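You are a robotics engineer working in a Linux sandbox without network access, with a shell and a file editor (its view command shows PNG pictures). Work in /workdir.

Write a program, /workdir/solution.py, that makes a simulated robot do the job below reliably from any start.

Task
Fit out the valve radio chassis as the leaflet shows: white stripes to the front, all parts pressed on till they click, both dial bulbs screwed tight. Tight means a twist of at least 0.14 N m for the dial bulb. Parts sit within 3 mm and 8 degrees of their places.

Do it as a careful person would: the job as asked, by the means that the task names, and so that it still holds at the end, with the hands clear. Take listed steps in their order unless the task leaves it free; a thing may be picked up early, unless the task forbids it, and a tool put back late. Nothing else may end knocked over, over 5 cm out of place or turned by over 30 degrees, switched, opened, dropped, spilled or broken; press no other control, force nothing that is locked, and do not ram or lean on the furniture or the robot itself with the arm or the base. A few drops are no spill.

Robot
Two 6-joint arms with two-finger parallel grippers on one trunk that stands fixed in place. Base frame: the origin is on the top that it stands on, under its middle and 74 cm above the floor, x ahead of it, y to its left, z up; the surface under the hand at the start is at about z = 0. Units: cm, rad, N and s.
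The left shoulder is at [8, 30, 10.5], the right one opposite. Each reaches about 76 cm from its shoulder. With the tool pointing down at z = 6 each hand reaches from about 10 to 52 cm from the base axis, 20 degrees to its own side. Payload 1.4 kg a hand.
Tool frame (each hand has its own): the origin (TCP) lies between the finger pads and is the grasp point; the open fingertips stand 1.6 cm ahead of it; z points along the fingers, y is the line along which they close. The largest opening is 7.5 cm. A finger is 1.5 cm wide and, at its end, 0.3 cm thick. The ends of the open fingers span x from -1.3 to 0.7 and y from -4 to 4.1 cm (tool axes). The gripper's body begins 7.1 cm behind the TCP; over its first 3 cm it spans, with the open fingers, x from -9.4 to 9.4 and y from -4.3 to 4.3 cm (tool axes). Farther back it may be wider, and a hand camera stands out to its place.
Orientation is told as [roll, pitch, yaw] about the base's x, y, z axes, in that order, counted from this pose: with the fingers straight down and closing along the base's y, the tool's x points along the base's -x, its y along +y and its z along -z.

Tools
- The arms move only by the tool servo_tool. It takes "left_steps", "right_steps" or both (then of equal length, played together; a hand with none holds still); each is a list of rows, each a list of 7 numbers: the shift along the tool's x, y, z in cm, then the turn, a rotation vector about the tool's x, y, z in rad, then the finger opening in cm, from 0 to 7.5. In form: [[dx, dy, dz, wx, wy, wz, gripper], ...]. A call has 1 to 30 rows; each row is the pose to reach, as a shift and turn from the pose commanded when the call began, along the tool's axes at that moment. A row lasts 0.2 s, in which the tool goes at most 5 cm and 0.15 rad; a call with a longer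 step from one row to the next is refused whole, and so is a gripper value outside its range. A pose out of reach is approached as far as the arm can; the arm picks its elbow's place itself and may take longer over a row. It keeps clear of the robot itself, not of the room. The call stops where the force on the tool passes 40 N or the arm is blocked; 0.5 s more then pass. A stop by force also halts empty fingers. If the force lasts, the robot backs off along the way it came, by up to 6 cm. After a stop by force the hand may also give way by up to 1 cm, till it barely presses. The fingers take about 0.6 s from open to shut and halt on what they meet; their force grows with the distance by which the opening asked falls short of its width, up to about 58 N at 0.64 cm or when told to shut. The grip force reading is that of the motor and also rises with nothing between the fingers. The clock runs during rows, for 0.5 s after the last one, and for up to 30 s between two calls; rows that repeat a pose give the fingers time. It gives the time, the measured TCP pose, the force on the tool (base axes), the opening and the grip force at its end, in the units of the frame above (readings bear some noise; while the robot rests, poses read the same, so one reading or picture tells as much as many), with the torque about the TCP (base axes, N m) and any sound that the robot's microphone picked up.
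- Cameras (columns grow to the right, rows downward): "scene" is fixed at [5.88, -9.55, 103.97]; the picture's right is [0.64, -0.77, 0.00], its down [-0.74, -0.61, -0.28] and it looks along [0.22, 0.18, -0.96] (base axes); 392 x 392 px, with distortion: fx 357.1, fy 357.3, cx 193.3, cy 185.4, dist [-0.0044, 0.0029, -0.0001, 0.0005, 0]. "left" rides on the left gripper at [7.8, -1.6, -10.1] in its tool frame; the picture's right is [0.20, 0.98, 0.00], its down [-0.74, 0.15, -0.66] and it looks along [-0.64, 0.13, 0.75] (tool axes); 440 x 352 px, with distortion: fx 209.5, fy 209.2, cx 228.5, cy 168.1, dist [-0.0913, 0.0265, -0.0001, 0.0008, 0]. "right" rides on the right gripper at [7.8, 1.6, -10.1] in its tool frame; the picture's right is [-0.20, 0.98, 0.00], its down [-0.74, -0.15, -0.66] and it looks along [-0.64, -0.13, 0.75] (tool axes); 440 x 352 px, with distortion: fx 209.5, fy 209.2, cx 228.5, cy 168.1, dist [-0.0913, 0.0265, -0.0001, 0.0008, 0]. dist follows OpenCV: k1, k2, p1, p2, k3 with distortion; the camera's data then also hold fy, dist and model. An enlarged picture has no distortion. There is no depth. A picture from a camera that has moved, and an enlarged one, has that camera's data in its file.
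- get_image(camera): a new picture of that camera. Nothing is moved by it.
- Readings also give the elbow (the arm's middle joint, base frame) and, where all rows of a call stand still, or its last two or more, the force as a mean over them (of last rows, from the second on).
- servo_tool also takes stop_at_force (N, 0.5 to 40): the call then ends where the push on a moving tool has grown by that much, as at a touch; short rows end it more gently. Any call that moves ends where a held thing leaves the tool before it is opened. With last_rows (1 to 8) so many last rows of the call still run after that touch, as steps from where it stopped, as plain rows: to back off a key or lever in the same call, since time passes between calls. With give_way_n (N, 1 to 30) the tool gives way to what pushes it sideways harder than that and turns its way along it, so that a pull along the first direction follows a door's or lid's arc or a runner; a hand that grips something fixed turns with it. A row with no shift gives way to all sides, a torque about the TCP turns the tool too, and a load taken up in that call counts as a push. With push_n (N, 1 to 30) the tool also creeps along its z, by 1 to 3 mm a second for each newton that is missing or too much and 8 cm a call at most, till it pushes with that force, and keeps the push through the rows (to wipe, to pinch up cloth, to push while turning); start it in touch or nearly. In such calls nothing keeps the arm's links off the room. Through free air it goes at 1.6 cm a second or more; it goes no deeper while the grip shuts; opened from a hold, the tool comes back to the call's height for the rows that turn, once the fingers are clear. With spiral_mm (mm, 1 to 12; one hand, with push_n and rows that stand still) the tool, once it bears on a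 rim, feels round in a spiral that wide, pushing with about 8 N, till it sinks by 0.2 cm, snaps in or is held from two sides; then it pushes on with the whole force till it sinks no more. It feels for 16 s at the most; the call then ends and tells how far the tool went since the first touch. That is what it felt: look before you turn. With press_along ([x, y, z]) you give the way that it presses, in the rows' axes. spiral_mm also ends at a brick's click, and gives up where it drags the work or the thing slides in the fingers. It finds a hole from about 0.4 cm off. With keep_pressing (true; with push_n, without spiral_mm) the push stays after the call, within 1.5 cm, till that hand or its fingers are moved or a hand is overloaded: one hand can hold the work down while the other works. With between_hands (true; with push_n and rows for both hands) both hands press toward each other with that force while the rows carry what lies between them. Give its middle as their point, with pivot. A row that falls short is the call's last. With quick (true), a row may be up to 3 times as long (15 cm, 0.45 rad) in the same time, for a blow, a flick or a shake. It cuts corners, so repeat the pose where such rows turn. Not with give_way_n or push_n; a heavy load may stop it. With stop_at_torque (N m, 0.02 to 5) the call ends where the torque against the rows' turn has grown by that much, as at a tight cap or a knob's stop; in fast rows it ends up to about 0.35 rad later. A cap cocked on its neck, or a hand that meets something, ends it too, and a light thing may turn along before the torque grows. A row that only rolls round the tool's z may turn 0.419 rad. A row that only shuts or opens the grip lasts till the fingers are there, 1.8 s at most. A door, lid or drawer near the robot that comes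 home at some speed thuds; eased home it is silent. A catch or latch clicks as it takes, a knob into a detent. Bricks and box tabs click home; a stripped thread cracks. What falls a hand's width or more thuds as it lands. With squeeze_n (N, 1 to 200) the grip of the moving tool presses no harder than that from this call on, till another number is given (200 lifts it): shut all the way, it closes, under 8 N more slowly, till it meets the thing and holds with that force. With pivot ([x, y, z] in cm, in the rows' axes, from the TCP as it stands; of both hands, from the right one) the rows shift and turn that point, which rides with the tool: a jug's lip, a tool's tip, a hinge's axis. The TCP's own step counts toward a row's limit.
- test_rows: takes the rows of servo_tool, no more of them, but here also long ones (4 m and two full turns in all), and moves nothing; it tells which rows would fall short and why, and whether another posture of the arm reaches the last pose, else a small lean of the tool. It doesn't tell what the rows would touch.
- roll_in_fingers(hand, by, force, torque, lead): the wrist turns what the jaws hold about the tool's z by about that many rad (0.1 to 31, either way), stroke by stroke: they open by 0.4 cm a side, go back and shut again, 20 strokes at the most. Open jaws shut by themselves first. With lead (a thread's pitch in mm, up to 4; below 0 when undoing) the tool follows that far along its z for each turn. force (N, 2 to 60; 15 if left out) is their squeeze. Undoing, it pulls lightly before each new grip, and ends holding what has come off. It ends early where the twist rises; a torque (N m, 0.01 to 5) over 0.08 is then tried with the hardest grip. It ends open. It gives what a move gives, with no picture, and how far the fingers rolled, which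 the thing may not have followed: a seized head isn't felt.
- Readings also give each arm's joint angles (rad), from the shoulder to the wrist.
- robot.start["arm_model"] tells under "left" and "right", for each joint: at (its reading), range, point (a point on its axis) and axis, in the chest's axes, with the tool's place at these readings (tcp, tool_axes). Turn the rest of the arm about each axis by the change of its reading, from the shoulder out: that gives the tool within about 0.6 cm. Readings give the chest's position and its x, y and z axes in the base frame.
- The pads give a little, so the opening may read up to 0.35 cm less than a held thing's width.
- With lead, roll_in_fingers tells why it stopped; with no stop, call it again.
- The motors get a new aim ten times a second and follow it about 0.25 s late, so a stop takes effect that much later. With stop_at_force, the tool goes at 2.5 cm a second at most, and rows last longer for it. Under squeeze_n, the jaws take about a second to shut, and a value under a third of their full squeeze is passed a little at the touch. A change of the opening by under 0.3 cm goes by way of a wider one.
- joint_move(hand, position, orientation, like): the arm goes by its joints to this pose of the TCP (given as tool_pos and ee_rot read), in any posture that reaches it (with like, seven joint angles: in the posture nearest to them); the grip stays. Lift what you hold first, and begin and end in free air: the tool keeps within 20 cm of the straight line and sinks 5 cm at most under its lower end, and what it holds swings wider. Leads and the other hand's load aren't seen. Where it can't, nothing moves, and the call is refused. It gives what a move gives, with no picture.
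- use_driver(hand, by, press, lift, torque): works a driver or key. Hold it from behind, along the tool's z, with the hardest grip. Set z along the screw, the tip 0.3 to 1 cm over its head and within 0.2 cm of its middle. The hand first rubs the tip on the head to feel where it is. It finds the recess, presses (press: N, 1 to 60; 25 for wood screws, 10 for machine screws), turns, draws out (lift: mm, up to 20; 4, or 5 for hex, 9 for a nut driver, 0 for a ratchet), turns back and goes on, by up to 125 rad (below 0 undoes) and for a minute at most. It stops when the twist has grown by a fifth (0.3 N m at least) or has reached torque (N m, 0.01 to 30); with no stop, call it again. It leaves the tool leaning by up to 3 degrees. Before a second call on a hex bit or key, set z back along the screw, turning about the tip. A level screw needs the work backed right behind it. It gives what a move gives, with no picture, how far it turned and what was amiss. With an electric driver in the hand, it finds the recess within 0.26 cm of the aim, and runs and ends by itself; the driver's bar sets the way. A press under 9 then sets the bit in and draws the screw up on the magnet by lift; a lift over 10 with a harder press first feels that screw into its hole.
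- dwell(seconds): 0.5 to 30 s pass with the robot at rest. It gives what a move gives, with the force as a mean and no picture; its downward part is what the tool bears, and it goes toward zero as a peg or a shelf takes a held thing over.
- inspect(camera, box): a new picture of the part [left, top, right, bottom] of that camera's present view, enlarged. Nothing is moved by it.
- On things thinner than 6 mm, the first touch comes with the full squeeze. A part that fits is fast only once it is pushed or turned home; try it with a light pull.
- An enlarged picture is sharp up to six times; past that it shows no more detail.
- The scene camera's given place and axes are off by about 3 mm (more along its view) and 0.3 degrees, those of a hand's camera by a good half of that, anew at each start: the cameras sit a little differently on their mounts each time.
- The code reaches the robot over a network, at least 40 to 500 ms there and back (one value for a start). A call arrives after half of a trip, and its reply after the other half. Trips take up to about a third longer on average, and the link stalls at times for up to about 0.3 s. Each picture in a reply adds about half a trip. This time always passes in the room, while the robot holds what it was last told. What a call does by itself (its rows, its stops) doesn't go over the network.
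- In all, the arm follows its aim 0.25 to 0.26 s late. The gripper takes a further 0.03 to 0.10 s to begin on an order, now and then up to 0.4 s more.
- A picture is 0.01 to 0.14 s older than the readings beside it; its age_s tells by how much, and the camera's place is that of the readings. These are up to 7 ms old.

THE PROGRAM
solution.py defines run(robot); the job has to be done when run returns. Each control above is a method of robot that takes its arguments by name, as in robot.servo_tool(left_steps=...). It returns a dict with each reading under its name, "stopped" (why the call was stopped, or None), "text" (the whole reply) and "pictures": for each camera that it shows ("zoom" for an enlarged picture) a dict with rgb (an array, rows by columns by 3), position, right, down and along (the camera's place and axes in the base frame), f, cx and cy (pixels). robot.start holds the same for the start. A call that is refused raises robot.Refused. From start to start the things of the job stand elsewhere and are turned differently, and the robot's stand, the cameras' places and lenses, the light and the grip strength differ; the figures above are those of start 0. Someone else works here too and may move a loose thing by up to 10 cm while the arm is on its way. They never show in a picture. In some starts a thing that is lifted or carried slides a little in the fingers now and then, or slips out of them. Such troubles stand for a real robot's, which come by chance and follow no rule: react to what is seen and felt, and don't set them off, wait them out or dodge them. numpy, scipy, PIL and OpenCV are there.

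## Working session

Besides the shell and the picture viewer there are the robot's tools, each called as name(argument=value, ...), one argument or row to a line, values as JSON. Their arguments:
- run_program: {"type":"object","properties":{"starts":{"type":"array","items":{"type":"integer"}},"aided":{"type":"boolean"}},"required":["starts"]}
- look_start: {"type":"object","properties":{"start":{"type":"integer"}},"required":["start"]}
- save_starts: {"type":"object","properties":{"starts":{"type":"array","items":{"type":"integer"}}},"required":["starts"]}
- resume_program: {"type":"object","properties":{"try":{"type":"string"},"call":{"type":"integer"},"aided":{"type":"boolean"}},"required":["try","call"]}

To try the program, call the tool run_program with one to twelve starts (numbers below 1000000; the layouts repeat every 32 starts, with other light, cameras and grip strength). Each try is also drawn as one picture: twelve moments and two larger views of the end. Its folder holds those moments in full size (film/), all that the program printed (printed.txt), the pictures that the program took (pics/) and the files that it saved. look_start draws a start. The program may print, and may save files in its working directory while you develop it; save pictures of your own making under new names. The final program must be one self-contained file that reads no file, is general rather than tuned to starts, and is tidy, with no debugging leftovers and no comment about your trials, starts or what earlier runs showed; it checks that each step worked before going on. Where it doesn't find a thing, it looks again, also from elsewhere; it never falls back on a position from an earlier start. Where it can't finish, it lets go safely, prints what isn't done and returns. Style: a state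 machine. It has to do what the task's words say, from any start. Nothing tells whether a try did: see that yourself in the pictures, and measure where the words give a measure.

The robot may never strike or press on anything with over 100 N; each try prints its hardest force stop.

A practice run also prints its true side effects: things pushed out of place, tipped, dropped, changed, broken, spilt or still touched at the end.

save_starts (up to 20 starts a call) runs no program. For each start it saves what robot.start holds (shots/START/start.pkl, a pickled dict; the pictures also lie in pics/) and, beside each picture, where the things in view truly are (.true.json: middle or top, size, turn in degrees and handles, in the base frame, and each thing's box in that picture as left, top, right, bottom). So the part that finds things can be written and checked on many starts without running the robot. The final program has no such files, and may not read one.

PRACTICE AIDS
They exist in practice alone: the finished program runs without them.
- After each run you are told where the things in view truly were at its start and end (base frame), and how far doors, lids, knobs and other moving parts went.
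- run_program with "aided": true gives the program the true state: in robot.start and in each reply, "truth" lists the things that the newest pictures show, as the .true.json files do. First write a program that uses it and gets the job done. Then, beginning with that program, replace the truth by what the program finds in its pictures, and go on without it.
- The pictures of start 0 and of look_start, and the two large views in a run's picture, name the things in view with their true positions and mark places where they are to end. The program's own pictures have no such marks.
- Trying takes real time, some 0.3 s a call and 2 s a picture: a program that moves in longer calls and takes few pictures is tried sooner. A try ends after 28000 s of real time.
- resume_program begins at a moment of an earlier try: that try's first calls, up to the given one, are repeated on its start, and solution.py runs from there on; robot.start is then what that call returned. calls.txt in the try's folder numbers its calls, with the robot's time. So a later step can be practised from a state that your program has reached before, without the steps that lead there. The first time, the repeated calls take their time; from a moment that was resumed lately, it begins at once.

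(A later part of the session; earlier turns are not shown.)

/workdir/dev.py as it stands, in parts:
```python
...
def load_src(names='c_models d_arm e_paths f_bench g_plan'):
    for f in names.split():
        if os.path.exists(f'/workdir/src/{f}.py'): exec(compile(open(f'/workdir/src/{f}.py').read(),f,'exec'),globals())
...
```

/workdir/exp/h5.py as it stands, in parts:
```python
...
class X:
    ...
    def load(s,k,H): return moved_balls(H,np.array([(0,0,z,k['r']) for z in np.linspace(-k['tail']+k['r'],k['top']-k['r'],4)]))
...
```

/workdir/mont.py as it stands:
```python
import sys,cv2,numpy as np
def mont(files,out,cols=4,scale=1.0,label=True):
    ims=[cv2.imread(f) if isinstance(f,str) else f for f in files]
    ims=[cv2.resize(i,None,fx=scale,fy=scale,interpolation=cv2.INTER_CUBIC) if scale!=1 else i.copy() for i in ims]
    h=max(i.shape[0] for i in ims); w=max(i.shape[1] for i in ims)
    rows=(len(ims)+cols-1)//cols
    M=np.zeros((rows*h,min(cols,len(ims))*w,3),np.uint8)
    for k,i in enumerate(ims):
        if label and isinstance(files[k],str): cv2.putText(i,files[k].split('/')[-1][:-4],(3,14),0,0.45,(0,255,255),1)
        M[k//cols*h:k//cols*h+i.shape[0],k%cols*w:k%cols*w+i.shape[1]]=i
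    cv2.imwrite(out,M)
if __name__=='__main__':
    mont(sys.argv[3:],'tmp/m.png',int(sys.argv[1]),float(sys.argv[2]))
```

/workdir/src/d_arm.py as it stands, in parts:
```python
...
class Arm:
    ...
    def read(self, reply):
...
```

```bash
cd /workdir && cat exp/e6.py | head -150; cat dev.py
```

```text
def run(robot):
    x=X(robot); L,R=x.arms['left'],x.arms['right']
    def bulb():
        b=[t for t in R.reply.get('truth',[]) if 'bulb' in t['name'] and t['centre'][2]>5]
        return [(t['centre'][2],t['yaw'],t['tilt'],{k:v for k,v in t.items() if k not in('name','size','foot_top_z','centre','yaw','tilt','box')}) for t in b]
    def note(tag):
        extra=[l for l in R.reply['text'].split('\n') if not l.startswith(('left','right','chest','clock','truth'))]
        say(f'  {tag} t{R.reply["clock"]} roll {R.joints[5]:.2f} lead',((R.aim-R.joints)*1000).round(0),'F',R.force.round(0),'Mz',R.reply['right_torque'][2],'w',R.width,R.reply['right_gripper_force'],'z %.2f'%R.hand()[2,3],bulb(),str(extra)[:80] if extra else '')
    try:
        x.park(L); x.prepare(R)
        th,k,H,seat=x.pick(R,'dial bulb',keyed=False); H=x.place(R,th,k,H,seat,[(0,0,0)],top=0+4)
        T0=R.hand(); T0=pose(rot_z(np.arctan2(T0[1,1],T0[0,1])-np.pi/2)@TOOL_DOWN,[*(seat[:2,3]+(T0[:3,3]-(T0@H)[:3,3])[:2]),T0[2,3]])
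        c=seat[:3,3]; z=0
        def at(a,z=0): return R.solve(pose(rot_z(-a),c)@shifted(T0,-c+z*EZ))[0]
        a0=0; lo=-1.5-R.joints[5]; hi=1.5-R.joints[5]
        def sweep(a,b,push,**kw):
            qs=np.array([at(u,z) for u in np.linspace(a,b,12)]); d=np.gradient(qs,axis=0)
            return R.follow([R.push_aim(q,c,-push*EZ)+FRICTION*np.clip(e/.004,-1,1)*.8 for q,e in zip(qs[1:],d[1:])],.9,**kw)
        plan=[8]*5+[12,16,20,25,30,40,58] if x.C[1,3]<13 else [20]*5+[30,40,58]
        for sq in plan:
            R.play([R.aim]*2,0.0,squeeze_n=sq); note(f'shut {sq}')
            for u in range(3):
                sweep(a0+(hi-a0)*u/3,a0+(hi-a0)*(u+1)/3,2,rest=2); note('   turn')
            R.play([R.aim]*2,2.4); z=R.hand()[2,3]-T0[2,3]; sweep(hi,lo,0); a0=lo; R.settle(R.hand(at(lo,z)),within=.08)
            v=R.look(c+EZ,4); x.calib(R,v,x.blockers()); draw('bulb',v,[(CHASSIS,x.C)]); R.play([R.aim]); note('back')
    finally:
        pickle.dump(LOG,open('log.pkl','wb'))
import json,pickle,glob,os,sys,time
exec(open('/workdir/src/a_geom.py').read())
np.set_printoptions(precision=3,suppress=True,linewidth=190)
from mont import mont
def loadpic(path):
    d=json.load(open(path[:-4]+'.json')); d['rgb']=cv2.imread(path)[:,:,::-1].copy(); return d
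def campose(p):
    R=np.array([p['right'],p['down'],p['along']]).T; u,_,v=np.linalg.svd(R); return pose(u@v,p['position'])
def proj(p,X,C=None):
    C=campose(p) if C is None else C
    Y=apply(inv(C),X); x=Y[...,:2]/Y[...,2:]
    if 'dist' in p:
        k1,k2,p1,p2,k3=p['dist']; r2=(x*x).sum(-1,keepdims=True); a,b=x[...,:1],x[...,1:]
        x=x*(1+k1*r2+k2*r2*r2)+np.concatenate([2*p1*a*b+p2*(r2+2*a*a),p1*(r2+2*b*b)+2*p2*a*b],-1)
    return x*[p['f'],p.get('fy',p['f'])]+[p['cx'],p['cy']]
def backproj(p,uv,z,C=None):
    C=campose(p) if C is None else C
    uv=np.array(uv,float).reshape(-1,2)
    K=np.array([[p['f'],0,p['cx']],[0,p.get('fy',p['f']),p['cy']],[0,0,1]])
    x=cv2.undistortPoints(uv[:,None],K,np.array(p.get('dist',[0]*5),float))[:,0]
    d=np.c_[x,np.ones(len(x))]@C[:3,:3].T
    return C[:3,3]+d*((z-C[2,3])/d[:,2])[:,None]
exec(open('/workdir/src/b_vision.py').read())
def overlay(view,items,scale=2,blockers=Solids(),count=900):
    im=cv2.resize(view.rgb[:,:,::-1],None,fx=scale,fy=scale,interpolation=cv2.INTER_CUBIC)
    for shape,T in items:
        i,a,t,w=shape.outline(view,T,blockers,count)
        if not len(i): continue
        l,tg=shape.points(i,a); px,n=view.normals(apply(T,l),tg@T[:3,:3].T)
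        o,c=view.nearest_edges(px,n,t,2)
        for p,oo,cc in zip(px,o,c):
            good=cc>0.15 and abs(oo)<1
            cv2.circle(im,tuple(np.rint(((p+.5)*scale-.5)*16).astype(int)),10,(0,255,0) if good else (0,0,255),-1,cv2.LINE_AA,4)
    return im
def log_pics(run):
    start,log=pickle.load(open(run+'/log.pkl','rb')); last=start; out=[]
    for k,(name,kw,r,cmd) in enumerate(log):
        if 'clock' in r: last=r
        for c,p in r['pictures'].items(): out.append(dict(k=k,cam=kw.get('camera'),zoom=c=='zoom',pic=p,read=last,reply=r))
    return out
def bundle(build,P,free,groups,reaches=(6,4,3,3,2,2),blockers=Solids(),count=700,psig=0.5,lens=False):
    """groups: list of dict(T=,views=[..],prior=cov,mean=); refines shape parameters and poses together."""
    P=dict(P); P0=dict(P); L=np.zeros(5 if lens else 0)
    def setlens(v,L):
        if not lens: return
        if not hasattr(v,'base'): v.base=(v.focal.copy(),v.centre.copy(),v.dist.copy())
        z=not v.base[2].any()
        v.focal=v.base[0]*(1+L[0]*1e-2*(not z)); v.centre=v.base[1]+(L[1:3] if z else L[3:5])
    for reach in reaches:
        S=build(P); D=[build({**P,k:P[k]+1e-3}) for k in free]
        n=len(free)+len(L); H=np.eye(n)/psig**2; g=np.r_[[(P0[k]-P[k]) for k in free],-L]/psig**2; keep=[]; sc=[]
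        for G in groups:
            T=G['T']; St=np.linalg.inv(G['prior']); A=St.copy(); b=-St@difference(T,G['mean']); B=np.zeros((6,n)); C=np.zeros((n,n)); c=np.zeros(n); s=0;tot=1e-9
            for v in G['views']:
                setlens(v,L)
                i,a,t,w=S.outline(v,T,blockers,count)
                if len(i)<10: continue
                l,tg=S.points(i,a); X=apply(T,l); px,nr=v.normals(X,tg@T[:3,:3].T); o,cl=v.nearest_edges(px,nr,t,reach)
                sl=((v.project(X+0.001*np.eye(3)[:,None])[0]-px)*nr).sum(2).T*1000
                Jp=np.hstack([sl,np.cross(X-T[:3,3],sl)])
                Jm=[(((d.points(i,a)[0]-l)@T[:3,:3].T)*sl).sum(1)*1000 for d in D]
                for k in range(len(L)):
                    setlens(v,L+1e-3*np.eye(5)[k]); Jm.append(((v.project(X)[0]-px)*nr).sum(1)*1000)
                setlens(v,L); Jm=np.array(Jm).T
                wd=max(0.4*reach,0.6); W=cl/(1+(o/wd)**2)**2/(6*wd*wd)
                A+=Jp.T@(Jp*W[:,None]); b+=Jp.T@(W*o); B+=Jp.T@(Jm*W[:,None]); C+=Jm.T@(Jm*W[:,None]); c+=Jm.T@(W*o)
                s+=(cl*np.exp(-.5*(o/.9)**2)).sum(); tot+=len(o)
            Ai=np.linalg.inv(A); H+=C-B.T@Ai@B; g+=c-B.T@Ai@b; keep.append((Ai,B,b)); sc.append(s/tot); G['score']=s/tot; G['info']=A-St
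        x=np.linalg.solve(H,g)
        for k,d in zip(free,x): P[k]+=d
        L=L+x[len(free):]
        for G,(Ai,B,b) in zip(groups,keep): G['T']=nudged(G['T'],Ai@(b-B@x))
    sd=np.sqrt(np.diag(np.linalg.inv(H)))
    print('score %.3f'%np.mean(sc),' '.join(f'{k}={P[k]:.3f}({s*100:.1f})' for k,s in zip(free,sd)),L)
    return P
def load_views(run):
    out=[]
    for d in pickle.load(open(run+'/log.pkl','rb')):
        if 'rgb' not in d: continue
        v=View(dict(rgb=d['rgb'],f=d['focal'][0],fy=d['focal'][1],cx=d['centre'][0]+.5,cy=d['centre'][1]+.5,dist=d['dist']),d['camera'],Solids(d['blockers']))
        v.name=d['name']; v.info=d; v.joints=d.get('joints'); out.append(v)
    return out
def ortho(v,T,x0,x1,y0,y1,z,s=20):
    "picture of the plane z of frame T; up is +x, left is +y"
    X,Y=np.meshgrid(np.arange(x1,x0,-1/s),np.arange(y1,y0,-1/s),indexing='ij'); px,d=v.project(apply(T,np.stack([X,Y,z+0*X],-1).reshape(-1,3)))
    px[d<1]=-9; px=px.reshape(X.shape+(2,)).astype(np.float32)
    im=cv2.remap(v.rgb[:,:,::-1],px[...,0],px[...,1],cv2.INTER_CUBIC)
    for x in range(int(np.ceil(x0/5))*5,int(x1),5): r=min(int((x1-x)*s),len(im)-1); im[r,::4]=(0,255,255); cv2.putText(im,str(x),(0,r),0,.45,(0,255,255),1)
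    for y in range(int(np.ceil(y0/5))*5,int(y1),5): c=min(int((y1-y)*s),im.shape[1]-1); im[::4,c]=(0,255,255); cv2.putText(im,str(y),(c,12),0,.45,(0,255,255),1)
    return im
def stream(run):
    f=open(run+'/log.pk','rb')
    while True:
        try: yield pickle.load(f)
        except Exception: return
def toview(d):
    v=View(dict(rgb=cv2.imdecode(d['png'],1),f=d['focal'][0],fy=d['focal'][1],cx=d['centre'][0]+.5,cy=d['centre'][1]+.5,dist=d['dist']),d['camera'],Solids(d['blockers']))
    v.gain=d['gain']; v.info=d; v.name=d['name']; return v
def load_src(names='c_models d_arm e_paths f_bench g_plan'):
    for f in names.split():
        if os.path.exists(f'/workdir/src/{f}.py'): exec(compile(open(f'/workdir/src/{f}.py').read(),f,'exec'),globals())
def start_truth(n,views=()):
    out=[]
    for things in [json.load(open(f))['things'] for f in glob.glob(f'/workdir/shots/{n%32}/pics/*.true.json')]+[v.info.get('truth') or [] for v in views]:
        for t in things:
            if not any(np.allclose(t['centre'],u['centre'],atol=.3) for u in out): out.append(t)
    return out
```

```bash
cd /workdir && cat exp/h5.py | head -120; cat exp/t20.py; cat exp/fake.py | head -60; ls tmp/*.pk
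```

```text
import pickle,time
np.set_printoptions(precision=2,suppress=True,linewidth=190)
OUT=open('out.txt','w',buffering=1); LOG=[]
def say(*a): print(*a,file=OUT)
def tool_rot(yaw=0.,tilt=0.): return rot_z(yaw)@rot_y(-tilt)@TOOL_DOWN
def draw(name,view,items,bl=Solids()):
    im=cv2.resize(view.rgb[:,:,::-1],None,fx=1.5,fy=1.5,interpolation=cv2.INTER_CUBIC)
    for shape,T in items:
        i,a,t,w=shape.outline(view,T,bl if shape is CHASSIS else Solids(),300)
        if not len(i): continue
        l,tg=shape.points(i,a); px,n=view.normals(apply(T,l),tg@T[:3,:3].T); o,c=view.nearest_edges(px,n,t,2)
        for p,oo,cc in zip(px,o,c): cv2.circle(im,tuple(np.rint(((p+.5)*1.5-.5)*16).astype(int)),12,(0,255,0) if cc>0.15 and abs(oo)<1 else (0,0,255),-1,cv2.LINE_AA,4)
    cv2.imwrite(f'v{len(LOG):02d}_{name}.png',im); LOG.append((name,view.rgb,view.camera,view.focal,view.centre,view.dist,view.blockers.bodies,[T for _,T in items]))
K={'red valve':dict(shape=valve_shape((170,42,35),STRAIGHT_GLASS),r=1.7,top=9,tail=1.5,h=6.8,seat=(0.4,8.4,5.92)),
   'black valve':dict(shape=valve_shape((50,46,46),BLACK_GLASS),r=2.1,top=9.4,tail=1.5,h=7.5,seat=(7.2,-5.6,5.92)),
   'clear glass valve':dict(shape=valve_shape(None,CLEAR_GLASS),r=2.05,top=9.9,tail=1.5,h=6.8,seat=(7.2,13.5,5.92)),
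   'purple coil':dict(shape=coil_shape((110,60,140)),r=1.55,top=4.6,tail=1.5,h=3.2,seat=(0.4,-8.4,5.92)),
   'green coil':dict(shape=coil_shape((50,120,60)),r=1.55,top=4.6,tail=1.5,h=3.2,seat=(0.4,14,5.92)),
   'screening can':dict(shape=can_shape(),r=2.2,top=7.2,tail=0,h=6.3,seat=(0.4,-8.4,4.22),enter=0.9),
   'brown fluted knob':dict(shape=knob_shape((60,35,25),1.28),r=1.3,top=1.9,tail=0,h=1.9,seat=(-7.3,-4.9,5.1),enter=0.7),
   'black fluted knob':dict(shape=knob_shape((30,30,30),1.88),r=1.9,top=1.9,tail=0,h=1.9,seat=(-7.3,0,5.1),enter=0.7),
   'dial bulb':dict(shape=bulb_shape(),r=.75,top=2.3,tail=.9,h=2.1,seat=(-7.3,-9.6,6.0))}
class X:
    def __init__(s,robot):
        s.robot=robot; s.arms={k:Arm(robot,k) for k in('left','right')}; s.things=[]
        for t in robot.start['truth']:
            c=np.array(t['centre']); R=rot_z(np.radians(t['yaw']+90))
            if 'chassis' in t['name']: s.C=pose(R,(c[0],c[1],0))
            elif t['name'] in K and t['tilt']<10: s.things.append([t['name'],pose(R,(c[0],c[1],c[2]-t['size'][2]/2+K[t['name']]['tail']))])
            else: s.things.append(['other',pose(R,c),t['foot_top_z'][1],max(t['size'][:2] if t['tilt']<10 else t['size'])/2])
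    def room(s,arm,skip=None):
        b=placed(CHASSIS_BULK+[(pose(rot_y(0.52),(23.3,0,0))@pose(p=(4,0,15)),np.array([4,21.5,15.5]),False),block_at((-17,19,0),(17,32,2)),block_at((-15,-33,0),(17,-18,2))],s.C)+[post_at(0,0,5,0,80)]
        for t in s.things:
            if t is skip: continue
            x,y,z=t[1][:3,3]; b.append(post_at(x,y,t[3],0,t[2]) if t[0]=='other' else post_at(x,y,K[t[0]]['r'],0,z+K[t[0]]['top']))
        return Room(b+s.arms['left' if arm.side=='right' else 'right'].bulk())
    def go(s,arm,T,load=NO_LOAD,skip=None,opening=None,q=None):
        if q is None: q,m=arm.solve(T); assert m>0,('reach',q,m)
        t=time.process_time(); r=route(arm,s.room(arm,skip),q,arm.width if opening is None else opening,load); assert r is not None,'no route'
        why=arm.follow(r[0],r[1],opening); say('go',arm.side,'cpu %.2f'%(time.process_time()-t),arm.reply['clock'],why or '')
    def blockers(s,skip=None):
        B=Solids()
        for t in s.things:
            if t[0]!='other' and t is not skip: B=B+K[t[0]]['shape'].solids.at(t[1])
        return B
    def calib(s,arm,v,bl,wide=False):
        prior=arm.uncertainty(s.C[:3,3])
        f=search_shape(CHASSIS,[s.C],v,prior,30,bl,s.C)
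        say(' chassis %.2f n%d surprise %.1f'%(f.score,f.count,f.surprise),difference(f.T,s.C)*[1,1,1,57,57,57])
        if f.score>0.25: arm.learn(f,s.C); arm.aimed(v)
    def prepare(s,arm):
        s.go(arm,None,q=np.array([arm.joints[0],-0.2,1.6,0.9,0,0])); arm.renew_aim()
        b=ARM_BASE[arm.side]; 
        for tgt,tilt,z,roll in (((0,0),.8,24,0),((3,4 if arm.side=='left' else -8),.4,16,0.8),((3,-2 if arm.side=='left' else -12),.4,16,-.8)):
            p=apply(s.C,[*tgt,0]); a=np.arctan2(*(p-b)[1::-1]); T=pose(rot_z(a)@rot_y(-tilt)@rot_z(roll)@TOOL_DOWN,p+z*EZ)
            s.go(arm,T); v=arm.look(); s.calib(arm,v,s.blockers(),True); draw('cal',v,[(CHASSIS,s.C)])
        say('errors',arm.errors/ERROR_SIZES)
    def park(s,arm): s.go(arm,None,q=np.array([1.2 if arm.side=='left' else -1.0,-0.4,1.7,0.9,0,0]))
    def tell(s,arm,tag,G,seat):
        P=inv(seat)@arm.hand()@G; extra=[l for l in arm.reply['text'].split('\n') if not l.startswith(('left','right','chest','clock'))]
        say(f'  {tag} t{arm.reply["clock"]} at',P[:3,3],np.degrees(rotvec(P[:3,:3])).round(1),'F',arm.force.round(0),'w',arm.width,extra or '')
    def pick(s,arm,name,index=0,keyed=True,rise=0):
        th=[t for t in s.things if t[0]==name][index]; k=K[name]; seat=s.C@pose(p=k['seat']); room=s.room(arm,th)
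        az=np.arange(36)*np.pi/18; best=None
        for al in np.arange(0,0.8,.1):
            G=pose(tool_rot(az,al),(0,0,k['h'])); 
            def cost(P,lift):
                q,m=arm.solve(P@G); m=np.minimum(m,arm.solve(shifted(P@G,lift*EZ))[1]); c=arm.clearance(room,q,2*k['r']+2).min(-1)
                return np.where((m>.04)&(c>0.05),al+.1*abs(q[:,5])+.3*abs(q[:,4]),99)
            a,b=cost(th[1],3),cost(seat,k.get('enter',k['tail'])+1.5+rise)
            tot=a[:,None]+b+(np.where(np.eye(36)>0,0,99) if keyed else 0); i,j=np.unravel_index(tot.argmin(),tot.shape)
            if best is None or tot[i,j]<best[0]: best=(tot[i,j],G[i],az[i]-az[j],al)
        assert best[0]<50,'no grasp'
        _,G,turn,al=best; seat=seat@pose(rot_z(-turn)); say('PICK',name,'tilt',al)
        T=th[1]@G; op=min(2*k['r']+2.2,7.5); pre=shifted(T,(k['top']-k['h']+2.4)*EZ)
        L=ladder(arm,arm.solve(T)[0],np.zeros(3)); n=int((k['top']-k['h']+2.4-1)/1.5)+2
        s.go(arm,None,q=L[n],opening=op)
        mid=apply(th[1],[[0,0,0],[0,0,k['top']]]); v=arm.look(mid,k['r']+1.5)
        f=search_shape(k['shape'],[th[1]],v,spread([.5,.5,.15],[.01,.01,.1]),40,s.blockers(th),th[1]); say(' part %.2f'%f.score,difference(f.T,th[1])*[1,1,1,57,57,57]); draw('pre',v,[(k['shape'],f.T)])
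        T=f.T@G; L=ladder(arm,arm.solve(T)[0],np.zeros(3))
        arm.follow(L[n::-1],0.3); arm.settle(T,within=.12); H=inv(arm.hand())@f.T
        arm.play([arm.aim]*3,0.0); s.tell(arm,'shut',H,f.T); say('   grip force',arm.reply[arm.side+'_gripper_force'])
        H=inv(arm.hand())@f.T; H[1,3]=0
        arm.follow([arm.solve(shifted(arm.hand(),d*EZ))[0] for d in (1,2,2.7)],0.15); s.tell(arm,'lifted',H,f.T)
        return th,k,H,seat
    def load(s,k,H): return moved_balls(H,np.array([(0,0,z,k['r']) for z in np.linspace(-k['tail']+k['r'],k['top']-k['r'],4)]))
    def sight(s,arm,th,k,H,seat,loose=1.):
        P=arm.hand()@H; v=arm.look(np.vstack([apply(P,[[0,0,0],[0,0,min(k['top'],4)]]),seat[:3,3]]),3.8)
        s.calib(arm,v,s.blockers(th)+k['shape'].solids.at(P)); P=arm.hand()@H
        f=fit_shape(k['shape'],P,[v],spread(.15*loose,.03*loose),(10,6,4,3,2),s.blockers(th)); H2=inv(arm.hand())@f.T
        say(' held %.2f'%f.score,difference(H2,H)*[1,1,1,57,57,57],'axis y',(H2[1,3]+H2[1,2]*k['h']).round(2)); draw('held',v,[(CHASSIS,s.C),(k['shape'],f.T)],s.blockers(th)+k['shape'].solids.at(f.T))
        return H2
    def down(s,arm,H,P0,depth,force,rows=6):
        q0=arm.solve(P0@inv(H))[0]; lead0=arm.aim-arm.joints; aims=[]
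        q1=arm.solve(shifted(P0,-depth*EZ)@inv(H))[0]; lead=np.where(abs(q1-q0)>0.004,FRICTION*np.sign(q1-q0),lead0)
        for u in np.arange(1,rows+1)/rows: aims.append(arm.push_aim(q0+u*(q1-q0),P0[:3,3],-EZ*force*u*u)+lead0+(lead-lead0)*min(1,2*u))
        return arm.play(aims+[aims[-1]]*2)
    def place(s,arm,th,k,H,seat,offsets,rise=0,top=34):
        e=k.get('enter',k['tail'])
        s.go(arm,shifted(seat,(e+1.2+rise)*EZ)@inv(H),s.load(k,H),th); H=s.sight(arm,th,k,H,seat)
        if rise:
            arm.settle(shifted(seat,(e+.3+rise)*EZ)@inv(H),seat[:3,3]+(e+rise)*EZ); arm.follow([arm.solve(shifted(seat,(e+.3+u)*EZ)@inv(H))[0] for u in np.linspace(rise,0,6)],.12)
        for n,off in enumerate(offsets):
            P0=seat@pose(rot_z(off[2]),(off[0],off[1],e+.25))
            if n: arm.follow([arm.solve(shifted(P0,.4*EZ)@inv(H))[0]],.15)
            arm.follow([arm.solve(P0@inv(H))[0]],.15); arm.settle(P0@inv(H),P0[:3,3]-e*EZ,.05)
            if n==0: H=s.sight(arm,th,k,H,seat,.4); arm.settle(P0@inv(H),P0[:3,3]-e*EZ,.05)
            s.tell(arm,f'hover {off}',H,seat); s.down(arm,H,P0,.9,1.5); s.tell(arm,'   down',H,seat)
        P=arm.hand()@H; z=P[2,3]-seat[2,3]
        for F in range(4,top+1,5):
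            z=max((arm.hand()@H)[2,3]-seat[2,3]-.4,-.2); q=arm.solve(shifted(seat,z*EZ)@inv(H))[0]
            why=arm.follow([arm.push_aim(q,seat[:3,3],-F*EZ)],.2,rest=2); s.tell(arm,f'press {F}',H,seat)
            if why or 'click' in arm.reply['text'].lower(): break
        arm.follow([arm.solve(seat@inv(H))[0]],.2,rest=2); s.tell(arm,'eased',H,seat)
        H=s.sight(arm,th,k,H,seat); s.tell(arm,'seen',H,seat); th[1]=arm.hand()@H
        return H
    def leave(s,arm,th,k,seat):
        arm.follow([arm.joints],.2); arm.play([arm.aim]*3,2*k['r']+1.6); s.tell(arm,'open',inv(arm.hand())@th[1],seat)
        L=ladder(arm,arm.joints,np.zeros(3)); arm.follow(L[:5],.3)
        if not arm.aim_known: arm.renew_aim()
exec(open('/workdir/dev.py').read()); load_src()
VERB=False
def DEBUG(kind,found):
    if found and VERB: print('    ',kind.name,len(found),' '.join('%.2f'%f.score for f in found))
def get(n):
    b=Bench()
    if os.path.exists(f'runs/012_start{n}'): V=load_views(f'runs/012_start{n}')[1:]; b.chassis=V[-1].info['C']
    else:
        L=list(stream(glob.glob(f'runs/01[34]_start{n}')[0])); V=[toview(d) for d in L if 'png' in d]; b.chassis=L[-1]['chassis']
    for side in('left','right'):
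        W=[v for v in V if v.info['side']==side]; g=white_balance(W,b)
        for v in W: v.gain=g
    return V,b
def survey(n):
    V,b=get(n); t=time.process_time(); f=f'tmp/furn{n}.pk'
    if os.path.exists(f): b.furniture=[Thing(k,T) for k,T in zip(FURNITURE,pickle.load(open(f,'rb')))]
    else:
        for k in FURNITURE: b.furniture.append(Thing(k,seek_furniture(k,V,b)))
        pickle.dump([x.T for x in b.furniture],open(f,'wb'))
        print(n,'furniture %.1fs'%(time.process_time()-t),' '.join('%.1f,%.1f,%.0f'%(*D[:2,3],np.degrees(np.arctan2(D[1,0],D[0,0]))) for D in [inv(f.kind.usual)@inv(b.chassis)@f.T for f in b.furniture]))
    t=time.process_time(); seek_parts(V,b)
    print(n,'parts %.1fs'%(time.process_time()-t),'missing',[k.name for k in USUAL if b.missing(k)],end=' ')
    pickle.dump(dict(chassis=b.chassis,furniture=[(FURNITURE.index(t.kind),t.T) for t in b.furniture],parts=[(t.kind.name,t.T,False) for t in b.parts]),open(f'tmp/bench{n}.pk','wb'))
    return V,b
def check(n,V,b):
    tr=start_truth(n,V); ch=[t for t in tr if 'chassis' in t['name']][0]; M=b.chassis@inv(pose(rot_z(np.radians(ch['yaw']+90)),(*ch['centre'][:2],0))); out=[]
    for p in b.parts:
        c=apply(inv(M),p.ends().mean(0)); same=[t for t in tr if t['name'][-3:]==p.kind.name[-3:] and p.kind.name[:3] in t['name']]
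        d,t=min([(np.linalg.norm(t['centre']-c),t) for t in same]+[(99,None)],key=lambda x:x[0])
        s='%s %.2f'%(p.kind.name[:3]+p.kind.name[-3:],p.score)
        if d<2.5 or len(same)>=KIT.count(p.kind):
            if d>.7 or p.score<.2 or (t['tilt']>45)!=(abs(p.T[2,2])<.7): out.append(s+' e%.1f'%d+(' WAY' if (t['tilt']>45)!=(abs(p.T[2,2])<.7) else ''))
        elif p.score<.2 or 'block' in p.kind.name: out.append(s+' at %.0f,%.0f,%.1f'%tuple(apply(inv(b.chassis),p.middle())))
    print('; '.join(out),flush=True)
if __name__=='__main__':
  VERB=len(sys.argv)<4
  for n in map(int,sys.argv[1:]):
    V,b=survey(n); check(n,V,b)
    mont([overlay(v,[(t.kind.shape,t.T) for t in b.things()],1.5,count=250) for v in V[6:]],f'tmp/det{n}.png',4,0.75)
"""A kinematic stand-in, to catch plain errors before a try."""
import pickle,json,sys,os
src=open('/workdir/solution.py').read(); os.makedirs('/workdir/tmp/fake',exist_ok=True); os.chdir('/workdir/tmp/fake'); exec(src)
class Fake:
    class Refused(Exception): pass
    def __init__(s,n):
        s.start=pickle.load(open(f'/workdir/shots/{n}/start.pkl','rb')); s.start['truth']=json.load(open(f'/workdir/shots/{n}/pics/000_scene.true.json'))['things']
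        s.T={k:pose_from_reading(k,s.start) for k in('left','right')}; s.w={'left':7.5,'right':7.5}; s.t=0
    def reply(s):
        r=dict(clock=round(s.t,1),stopped=None,text='',pictures={})
        for k,T in s.T.items():
            q=inverse(k,T)[0]; g=-1 if k=='left' else 1
            r.update({k+'_tool_pos':T[:3,3],k+'_ee_rot':Rotation.from_matrix(T[:3,:3]@TOOL_DOWN).as_euler('xyz'),k+'_force':[0,0,0],k+'_torque':[0,0,0],k+'_gripper_width':s.w[k],k+'_gripper_force':0,k+'_joint angles':[g*q[0],q[1],0,q[2],q[3],g*q[4]+np.pi/2,g*q[5]]})
        return r
    def servo_tool(s,left_steps=None,right_steps=None,**kw):
        for k,rows in(('left',left_steps),('right',right_steps)):
            if rows:
                assert len(rows)<=30; T0=s.T[k]
                for r in rows:
                    T=T0@pose(rot(r[3:6]),r[:3]); d,a=apart(T,s.T[k]); assert d<5 and a<.15,(d,a); s.T[k]=T; s.t+=.2
                s.w[k]=r[6] or 3.
        s.t+=.7; return s.reply()
    def joint_move(s,hand,position,orientation): s.T[hand]=pose(Rotation.from_euler('xyz',orientation).as_matrix()@TOOL_DOWN,position); return s.reply()
    def roll_in_fingers(s,**kw): return s.reply()
    def pic(s,c): p=dict(s.start['pictures'][c]); return p
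    def get_image(s,camera): return dict(text='',pictures={camera:s.pic(camera)})
    def inspect(s,camera,box): return dict(text='',pictures={'zoom':s.pic(camera)})
run(Fake(int(sys.argv[1])))
tmp/bench0.pk
tmp/bench1.pk
tmp/bench10.pk
tmp/bench12.pk
tmp/bench13.pk
tmp/bench14.pk
tmp/bench15.pk
tmp/bench16.pk
tmp/bench17.pk
tmp/bench18.pk
tmp/bench2.pk
tmp/bench3.pk
tmp/bench4.pk
tmp/bench5.pk
tmp/bench6.pk
tmp/bench7.pk
tmp/bench8.pk
tmp/bench9.pk
tmp/big12.pk
tmp/big14.pk
tmp/cal0.pk
tmp/cal1.pk
tmp/furn0.pk
tmp/furn1.pk
tmp/furn10.pk
tmp/furn12.pk
tmp/furn13.pk
tmp/furn14.pk
tmp/furn15.pk
tmp/furn16.pk
tmp/furn17.pk
tmp/furn18.pk
tmp/furn2.pk
tmp/furn3.pk
tmp/furn4.pk
tmp/furn5.pk
tmp/furn6.pk
tmp/furn7.pk
tmp/furn8.pk
tmp/furn9.pk
```

View /workdir/start0/pics/000_scene.png

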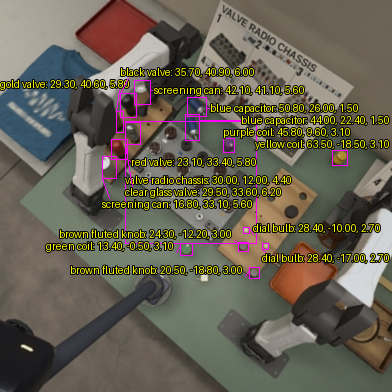

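```bash
cd /workdir && grep -l "shut 58\|shut 35" runs/*/out.txt; for f in $(grep -l "shut 58" runs/*/out.txt | tail -2); do echo $f; grep -E "shut|turn" $f | tail -22 | sed -E 's/lead \[[^]]* +(-?[0-9]+)\. *\]/lead \1/' | cut -c1-170; done; grep -h -i "crack" runs/*/out.txt | head -3
cat > exp/t40.py <<'E'
exec(open('/workdir/dev.py').read()); load_src()
for n in [0,1,2,5,6,7,8,9,10,12,15,16,18]:
    d=pickle.load(open(f'tmp/bench{n}.pk','rb')); C=d['chassis']
    print(n,'C %.0f,%.0f,%.0f'%(*C[:2,3],np.degrees(np.arctan2(C[1,0],C[0,0]))),' '.join('%s:%.0f,%.0f%s'%(k[:3]+k[-2:],*T[:2,3],'' if T[2,2]>.7 else '>%.0f'%np.degrees(np.arctan2(T[1,2],T[0,2]))) for k,T,_ in d['parts'] if k[-3:] in('oil','ock','tor')))
E
python exp/t40.py
```

```text
runs/011_start0/out.txt
runs/011_start12/out.txt
runs/011_start0/out.txt
     turn t191.8 roll 0.44 lead 20 F [1. 2. 2.] Mz 0.15 w 1.59 18.0 z 7.30 [(6.6, 77.0, 0, {})] 
     turn t194.9 roll 1.37 lead 21 F [2. 3. 2.] Mz 0.16 w 1.59 17.2 z 7.10 [(6.6, 77.0, 0, {})] 
  shut 20 t208.0 roll -1.38 lead -4 F [ 1.  0. -0.] Mz -0.05 w 1.59 18.1 z 7.15 [(6.6, 77.0, 0, {})] 
     turn t211.4 roll -0.46 lead 20 F [-2. -2.  2.] Mz 0.09 w 1.6 20.5 z 7.11 [(6.6, 77.0, 0, {})] 
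     turn t214.5 roll 0.43 lead 25 F [2. 3. 3.] Mz 0.13 w 1.6 21.4 z 6.99 [(6.6, 77.0, 0, {})] 
     turn t217.6 roll 1.37 lead 24 F [1. 2. 2.] Mz 0.11 w 1.59 20.0 z 6.82 [(6.6, 77.0, 0, {})] 
  shut 25 t231.5 roll -1.38 lead -1 F [ 1.  1. -0.] Mz -0.03 w 1.57 22.4 z 6.66 [(6.6, 77.0, 0, {})] 
     turn t234.8 roll -0.47 lead 27 F [-0. -1.  1.] Mz 0.16 w 1.57 25.9 z 6.63 [(6.6, 77.0, 0, {})] 
     turn t238.0 roll 0.43 lead 29 F [0. 0. 2.] Mz 0.16 w 1.57 25.9 z 6.54 [(6.6, 77.0, 0, {})] 
     turn t241.1 roll 1.37 lead 23 F [2. 4. 3.] Mz 0.18 w 1.57 25.9 z 6.38 [(6.6, 77.0, 0, {})] 
  shut 30 t255.1 roll -1.38 lead -7 F [1. 1. 0.] Mz -0.05 w 1.6 29.8 z 6.40 [(6.6, 77.0, 0, {})] 
     turn t258.4 roll -0.47 lead 29 F [-1. -3.  1.] Mz 0.19 w 1.6 30.4 z 6.39 [(6.6, 77.0, 0, {})] 
     turn t261.6 roll 0.43 lead 30 F [2. 3. 3.] Mz 0.21 w 1.6 30.2 z 6.33 [(6.6, 76.0, 0, {})] 
     turn t264.7 roll 1.37 lead 28 F [1. 3. 3.] Mz 0.21 w 1.6 30.4 z 6.18 [(6.6, 76.0, 0, {})] 
  shut 40 t277.4 roll -1.38 lead -4 F [1. 2. 0.] Mz -0.13 w 1.6 35.7 z 5.93 [(6.6, 76.0, 0, {})] 
     turn t280.7 roll -0.47 lead 36 F [-1. -2.  2.] Mz 0.23 w 1.6 36.4 z 5.97 [(6.6, 76.0, 0, {})] 
     turn t283.8 roll 0.42 lead 38 F [1. 4. 4.] Mz 0.32 w 1.6 36.5 z 5.97 [(6.6, 76.0, 0, {})] 
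     turn t287.0 roll 1.37 lead 30 F [2. 4. 4.] Mz 0.25 w 1.6 37.1 z 5.90 [(6.6, 76.0, 0, {})] 
  shut 58 t298.7 roll -1.38 lead -6 F [1. 2. 1.] Mz -0.17 w 1.55 57.7 z 5.94 [(6.6, 76.0, 0, {})] 
     turn t302.0 roll -0.48 lead 42 F [-2. -3.  1.] Mz 0.33 w 1.55 58.1 z 6.04 [(6.6, 76.0, 0, {})] 
     turn t305.1 roll 0.41 lead 45 F [-0.  2.  3.] Mz 0.39 w 1.55 57.9 z 6.04 [(6.6, 76.0, 0, {})] 
     turn t308.3 roll 1.36 lead 39 F [2. 6. 5.] Mz 0.39 w 1.55 57.8 z 5.97 [(6.6, 76.0, 0, {})] 
runs/011_start12/out.txt
     turn t101.3 roll 0.38 lead 6 F [1. 2. 4.] Mz -0.01 w 1.36 15.4 z 8.52 [(6.8, -86.0, 0, {})] 
     turn t104.5 roll 1.31 lead 10 F [1. 1. 3.] Mz 0.02 w 1.36 15.7 z 8.39 [(6.8, -142.0, 0, {})] 
  shut 20 t119.9 roll -1.47 lead 4 F [ 0. -0. -0.] Mz -0.01 w 1.34 15.9 z 8.35 [(6.8, -142.0, 0, {})] 
     turn t123.3 roll -0.53 lead 10 F [-1. -4.  0.] Mz 0.05 w 1.34 16.3 z 8.36 [(6.8, 161.0, 0, {})] 
     turn t126.5 roll 0.37 lead 10 F [0. 1. 1.] Mz 0.02 w 1.35 16.1 z 8.37 [(6.8, 104.0, 0, {})] 
     turn t129.7 roll 1.31 lead 9 F [1. 1. 2.] Mz 0.02 w 1.34 15.6 z 8.26 [(6.7, 47.0, 0, {})] 
  shut 20 t144.4 roll -1.48 lead -1 F [1. 2. 0.] Mz 0.03 w 1.38 16.4 z 8.13 [(6.7, 47.0, 0, {})] 
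     turn t147.8 roll -0.53 lead 9 F [-2. -4.  1.] Mz 0.03 w 1.38 15.4 z 8.15 [(6.7, -10.0, 0, {})] 
     turn t151.0 roll 0.37 lead 13 F [1. 3. 4.] Mz 0.05 w 1.38 15.9 z 8.17 [(6.7, -67.0, 0, {})] 
     turn t154.3 roll 1.32 lead 2 F [1. 2. 3.] Mz 0.01 w 1.37 15.9 z 8.03 [(6.6, -125.0, 0, {})] 
  shut 30 t169.2 roll -1.47 lead 1 F [ 0. -1.  0.] Mz -0.01 w 1.37 31.8 z 8.39 [(6.6, -124.0, 0, {})] 
     turn t172.6 roll -0.53 lead 12 F [-1. -3.  2.] Mz 0.07 w 1.37 31.6 z 8.39 [(6.6, 179.0, 0, {})] 
     turn t175.8 roll 0.38 lead 6 F [1. 3. 5.] Mz 0.06 w 1.37 31.8 z 8.41 [(6.6, 121.0, 0, {})] 
     turn t179.0 roll 1.31 lead 5 F [2. 3. 4.] Mz 0.06 w 1.37 31.5 z 8.29 [(6.6, 64.0, 0, {})] 
  shut 40 t193.5 roll -1.48 lead 1 F [1. 1. 0.] Mz -0.01 w 1.36 34.1 z 8.59 [(6.6, 64.0, 0, {})] 
     turn t197.0 roll -0.53 lead 9 F [-2. -3.  1.] Mz 0.04 w 1.36 34.7 z 8.59 [(6.5, 7.0, 0, {})] 
     turn t200.2 roll 0.34 lead 43 F [1. 2. 4.] Mz 0.26 w 1.36 34.2 z 8.63 [(6.5, -31.0, 0, {})] 
     turn t203.4 roll 1.29 lead 34 F [2. 2. 5.] Mz 0.21 w 1.35 32.9 z 8.55 [(6.5, -31.0, 0, {})] 
  shut 58 t217.9 roll -1.48 lead -3 F [ 0. -1. -1.] Mz 0.0 w 1.37 53.0 z 8.08 [(6.5, -31.0, 0, {})] 
     turn t221.2 roll -0.58 lead 54 F [-0. -2.  1.] Mz 0.37 w 1.36 52.9 z 8.11 [(6.5, -32.0, 0, {})] 
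     turn t224.4 roll 0.33 lead 57 F [3. 4. 4.] Mz 0.4 w 1.37 52.3 z 8.15 [(6.5, -32.0, 0, {})] 
     turn t227.7 roll 1.28 lead 44 F [2. 3. 4.] Mz 0.38 w 1.33 53.0 z 8.06 [(6.5, -32.0, 0, {})] 
0 C 30,11,0 capor:50,23>78 capor:46,26>-124 puril:46,9 yelil:63,-19 greil:13,-1 orack:28,-21>-100 creck:10,-8>-50
1 C 30,22,-4 capor:7,49>-163 capor:54,48>78 puril:48,20 yelil:47,13 greil:48,-5 orack:56,-4>178 creck:12,11>49
2 C 29,42,-0 capor:43,56>11 capor:8,65>-124 puril:41,20 yelil:44,27 greil:46,35 orack:55,14>26 creck:16,24>-146
5 C 30,11,-0 capor:49,11>147 capor:57,35>131 puril:47,4 yelil:61,-18 greil:45,-4 orack:9,10>175 creck:15,8>-24
6 C 25,32,0 capor:42,50>-88 capor:39,40>-46 puril:2,17 yelil:42,22 greil:40,30 orack:56,6>-26 creck:42,70>-120
7 C 29,12,0 capor:46,15>70 capor:46,12>-25 puril:55,-17 yelil:48,-22 greil:51,-6>93 orack:12,8>66 creck:15,-12>-126
8 C 29,17,4 capor:47,17>85 capor:57,47>-129 puril:47,4 yelil:47,10 greil:56,-9 orack:43,-17>29 creck:63,-11>12
9 C 30,12,-0 capor:46,19>30 capor:2,14>20 puril:60,-15 yelil:48,-1 greil:49,10 orack:11,5>151 creck:39,-22>-27
10 C 31,33,-2 capor:7,51>-25 capor:49,43>114 puril:13,14 yelil:47,34 greil:59,6 orack:48,16>51 creck:48,28>-107
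12 C 29,17,0 capor:44,26>11 capor:42,35>-58 puril:48,12 yelil:44,20 greil:57,-11 orack:48,6>146 creck:12,-11>-76
15 C 23,18,1 capor:39,27>33 capor:8,49>177 puril:41,18 yelil:38,4 greil:4,-7 orack:56,-9>-15 creck:50,-10>159
16 C 26,12,-3 capor:45,24>0 capor:58,39>-26 puril:49,13 yelil:13,-13 greil:47,-1 orack:43,-3>60 creck:44,17>-171
18 C 24,36,-1 capor:7,60>-92 capor:40,43>48 puril:41,26 yelil:53,6 greil:45,33 orack:38,32>87 creck:4,10>109
```

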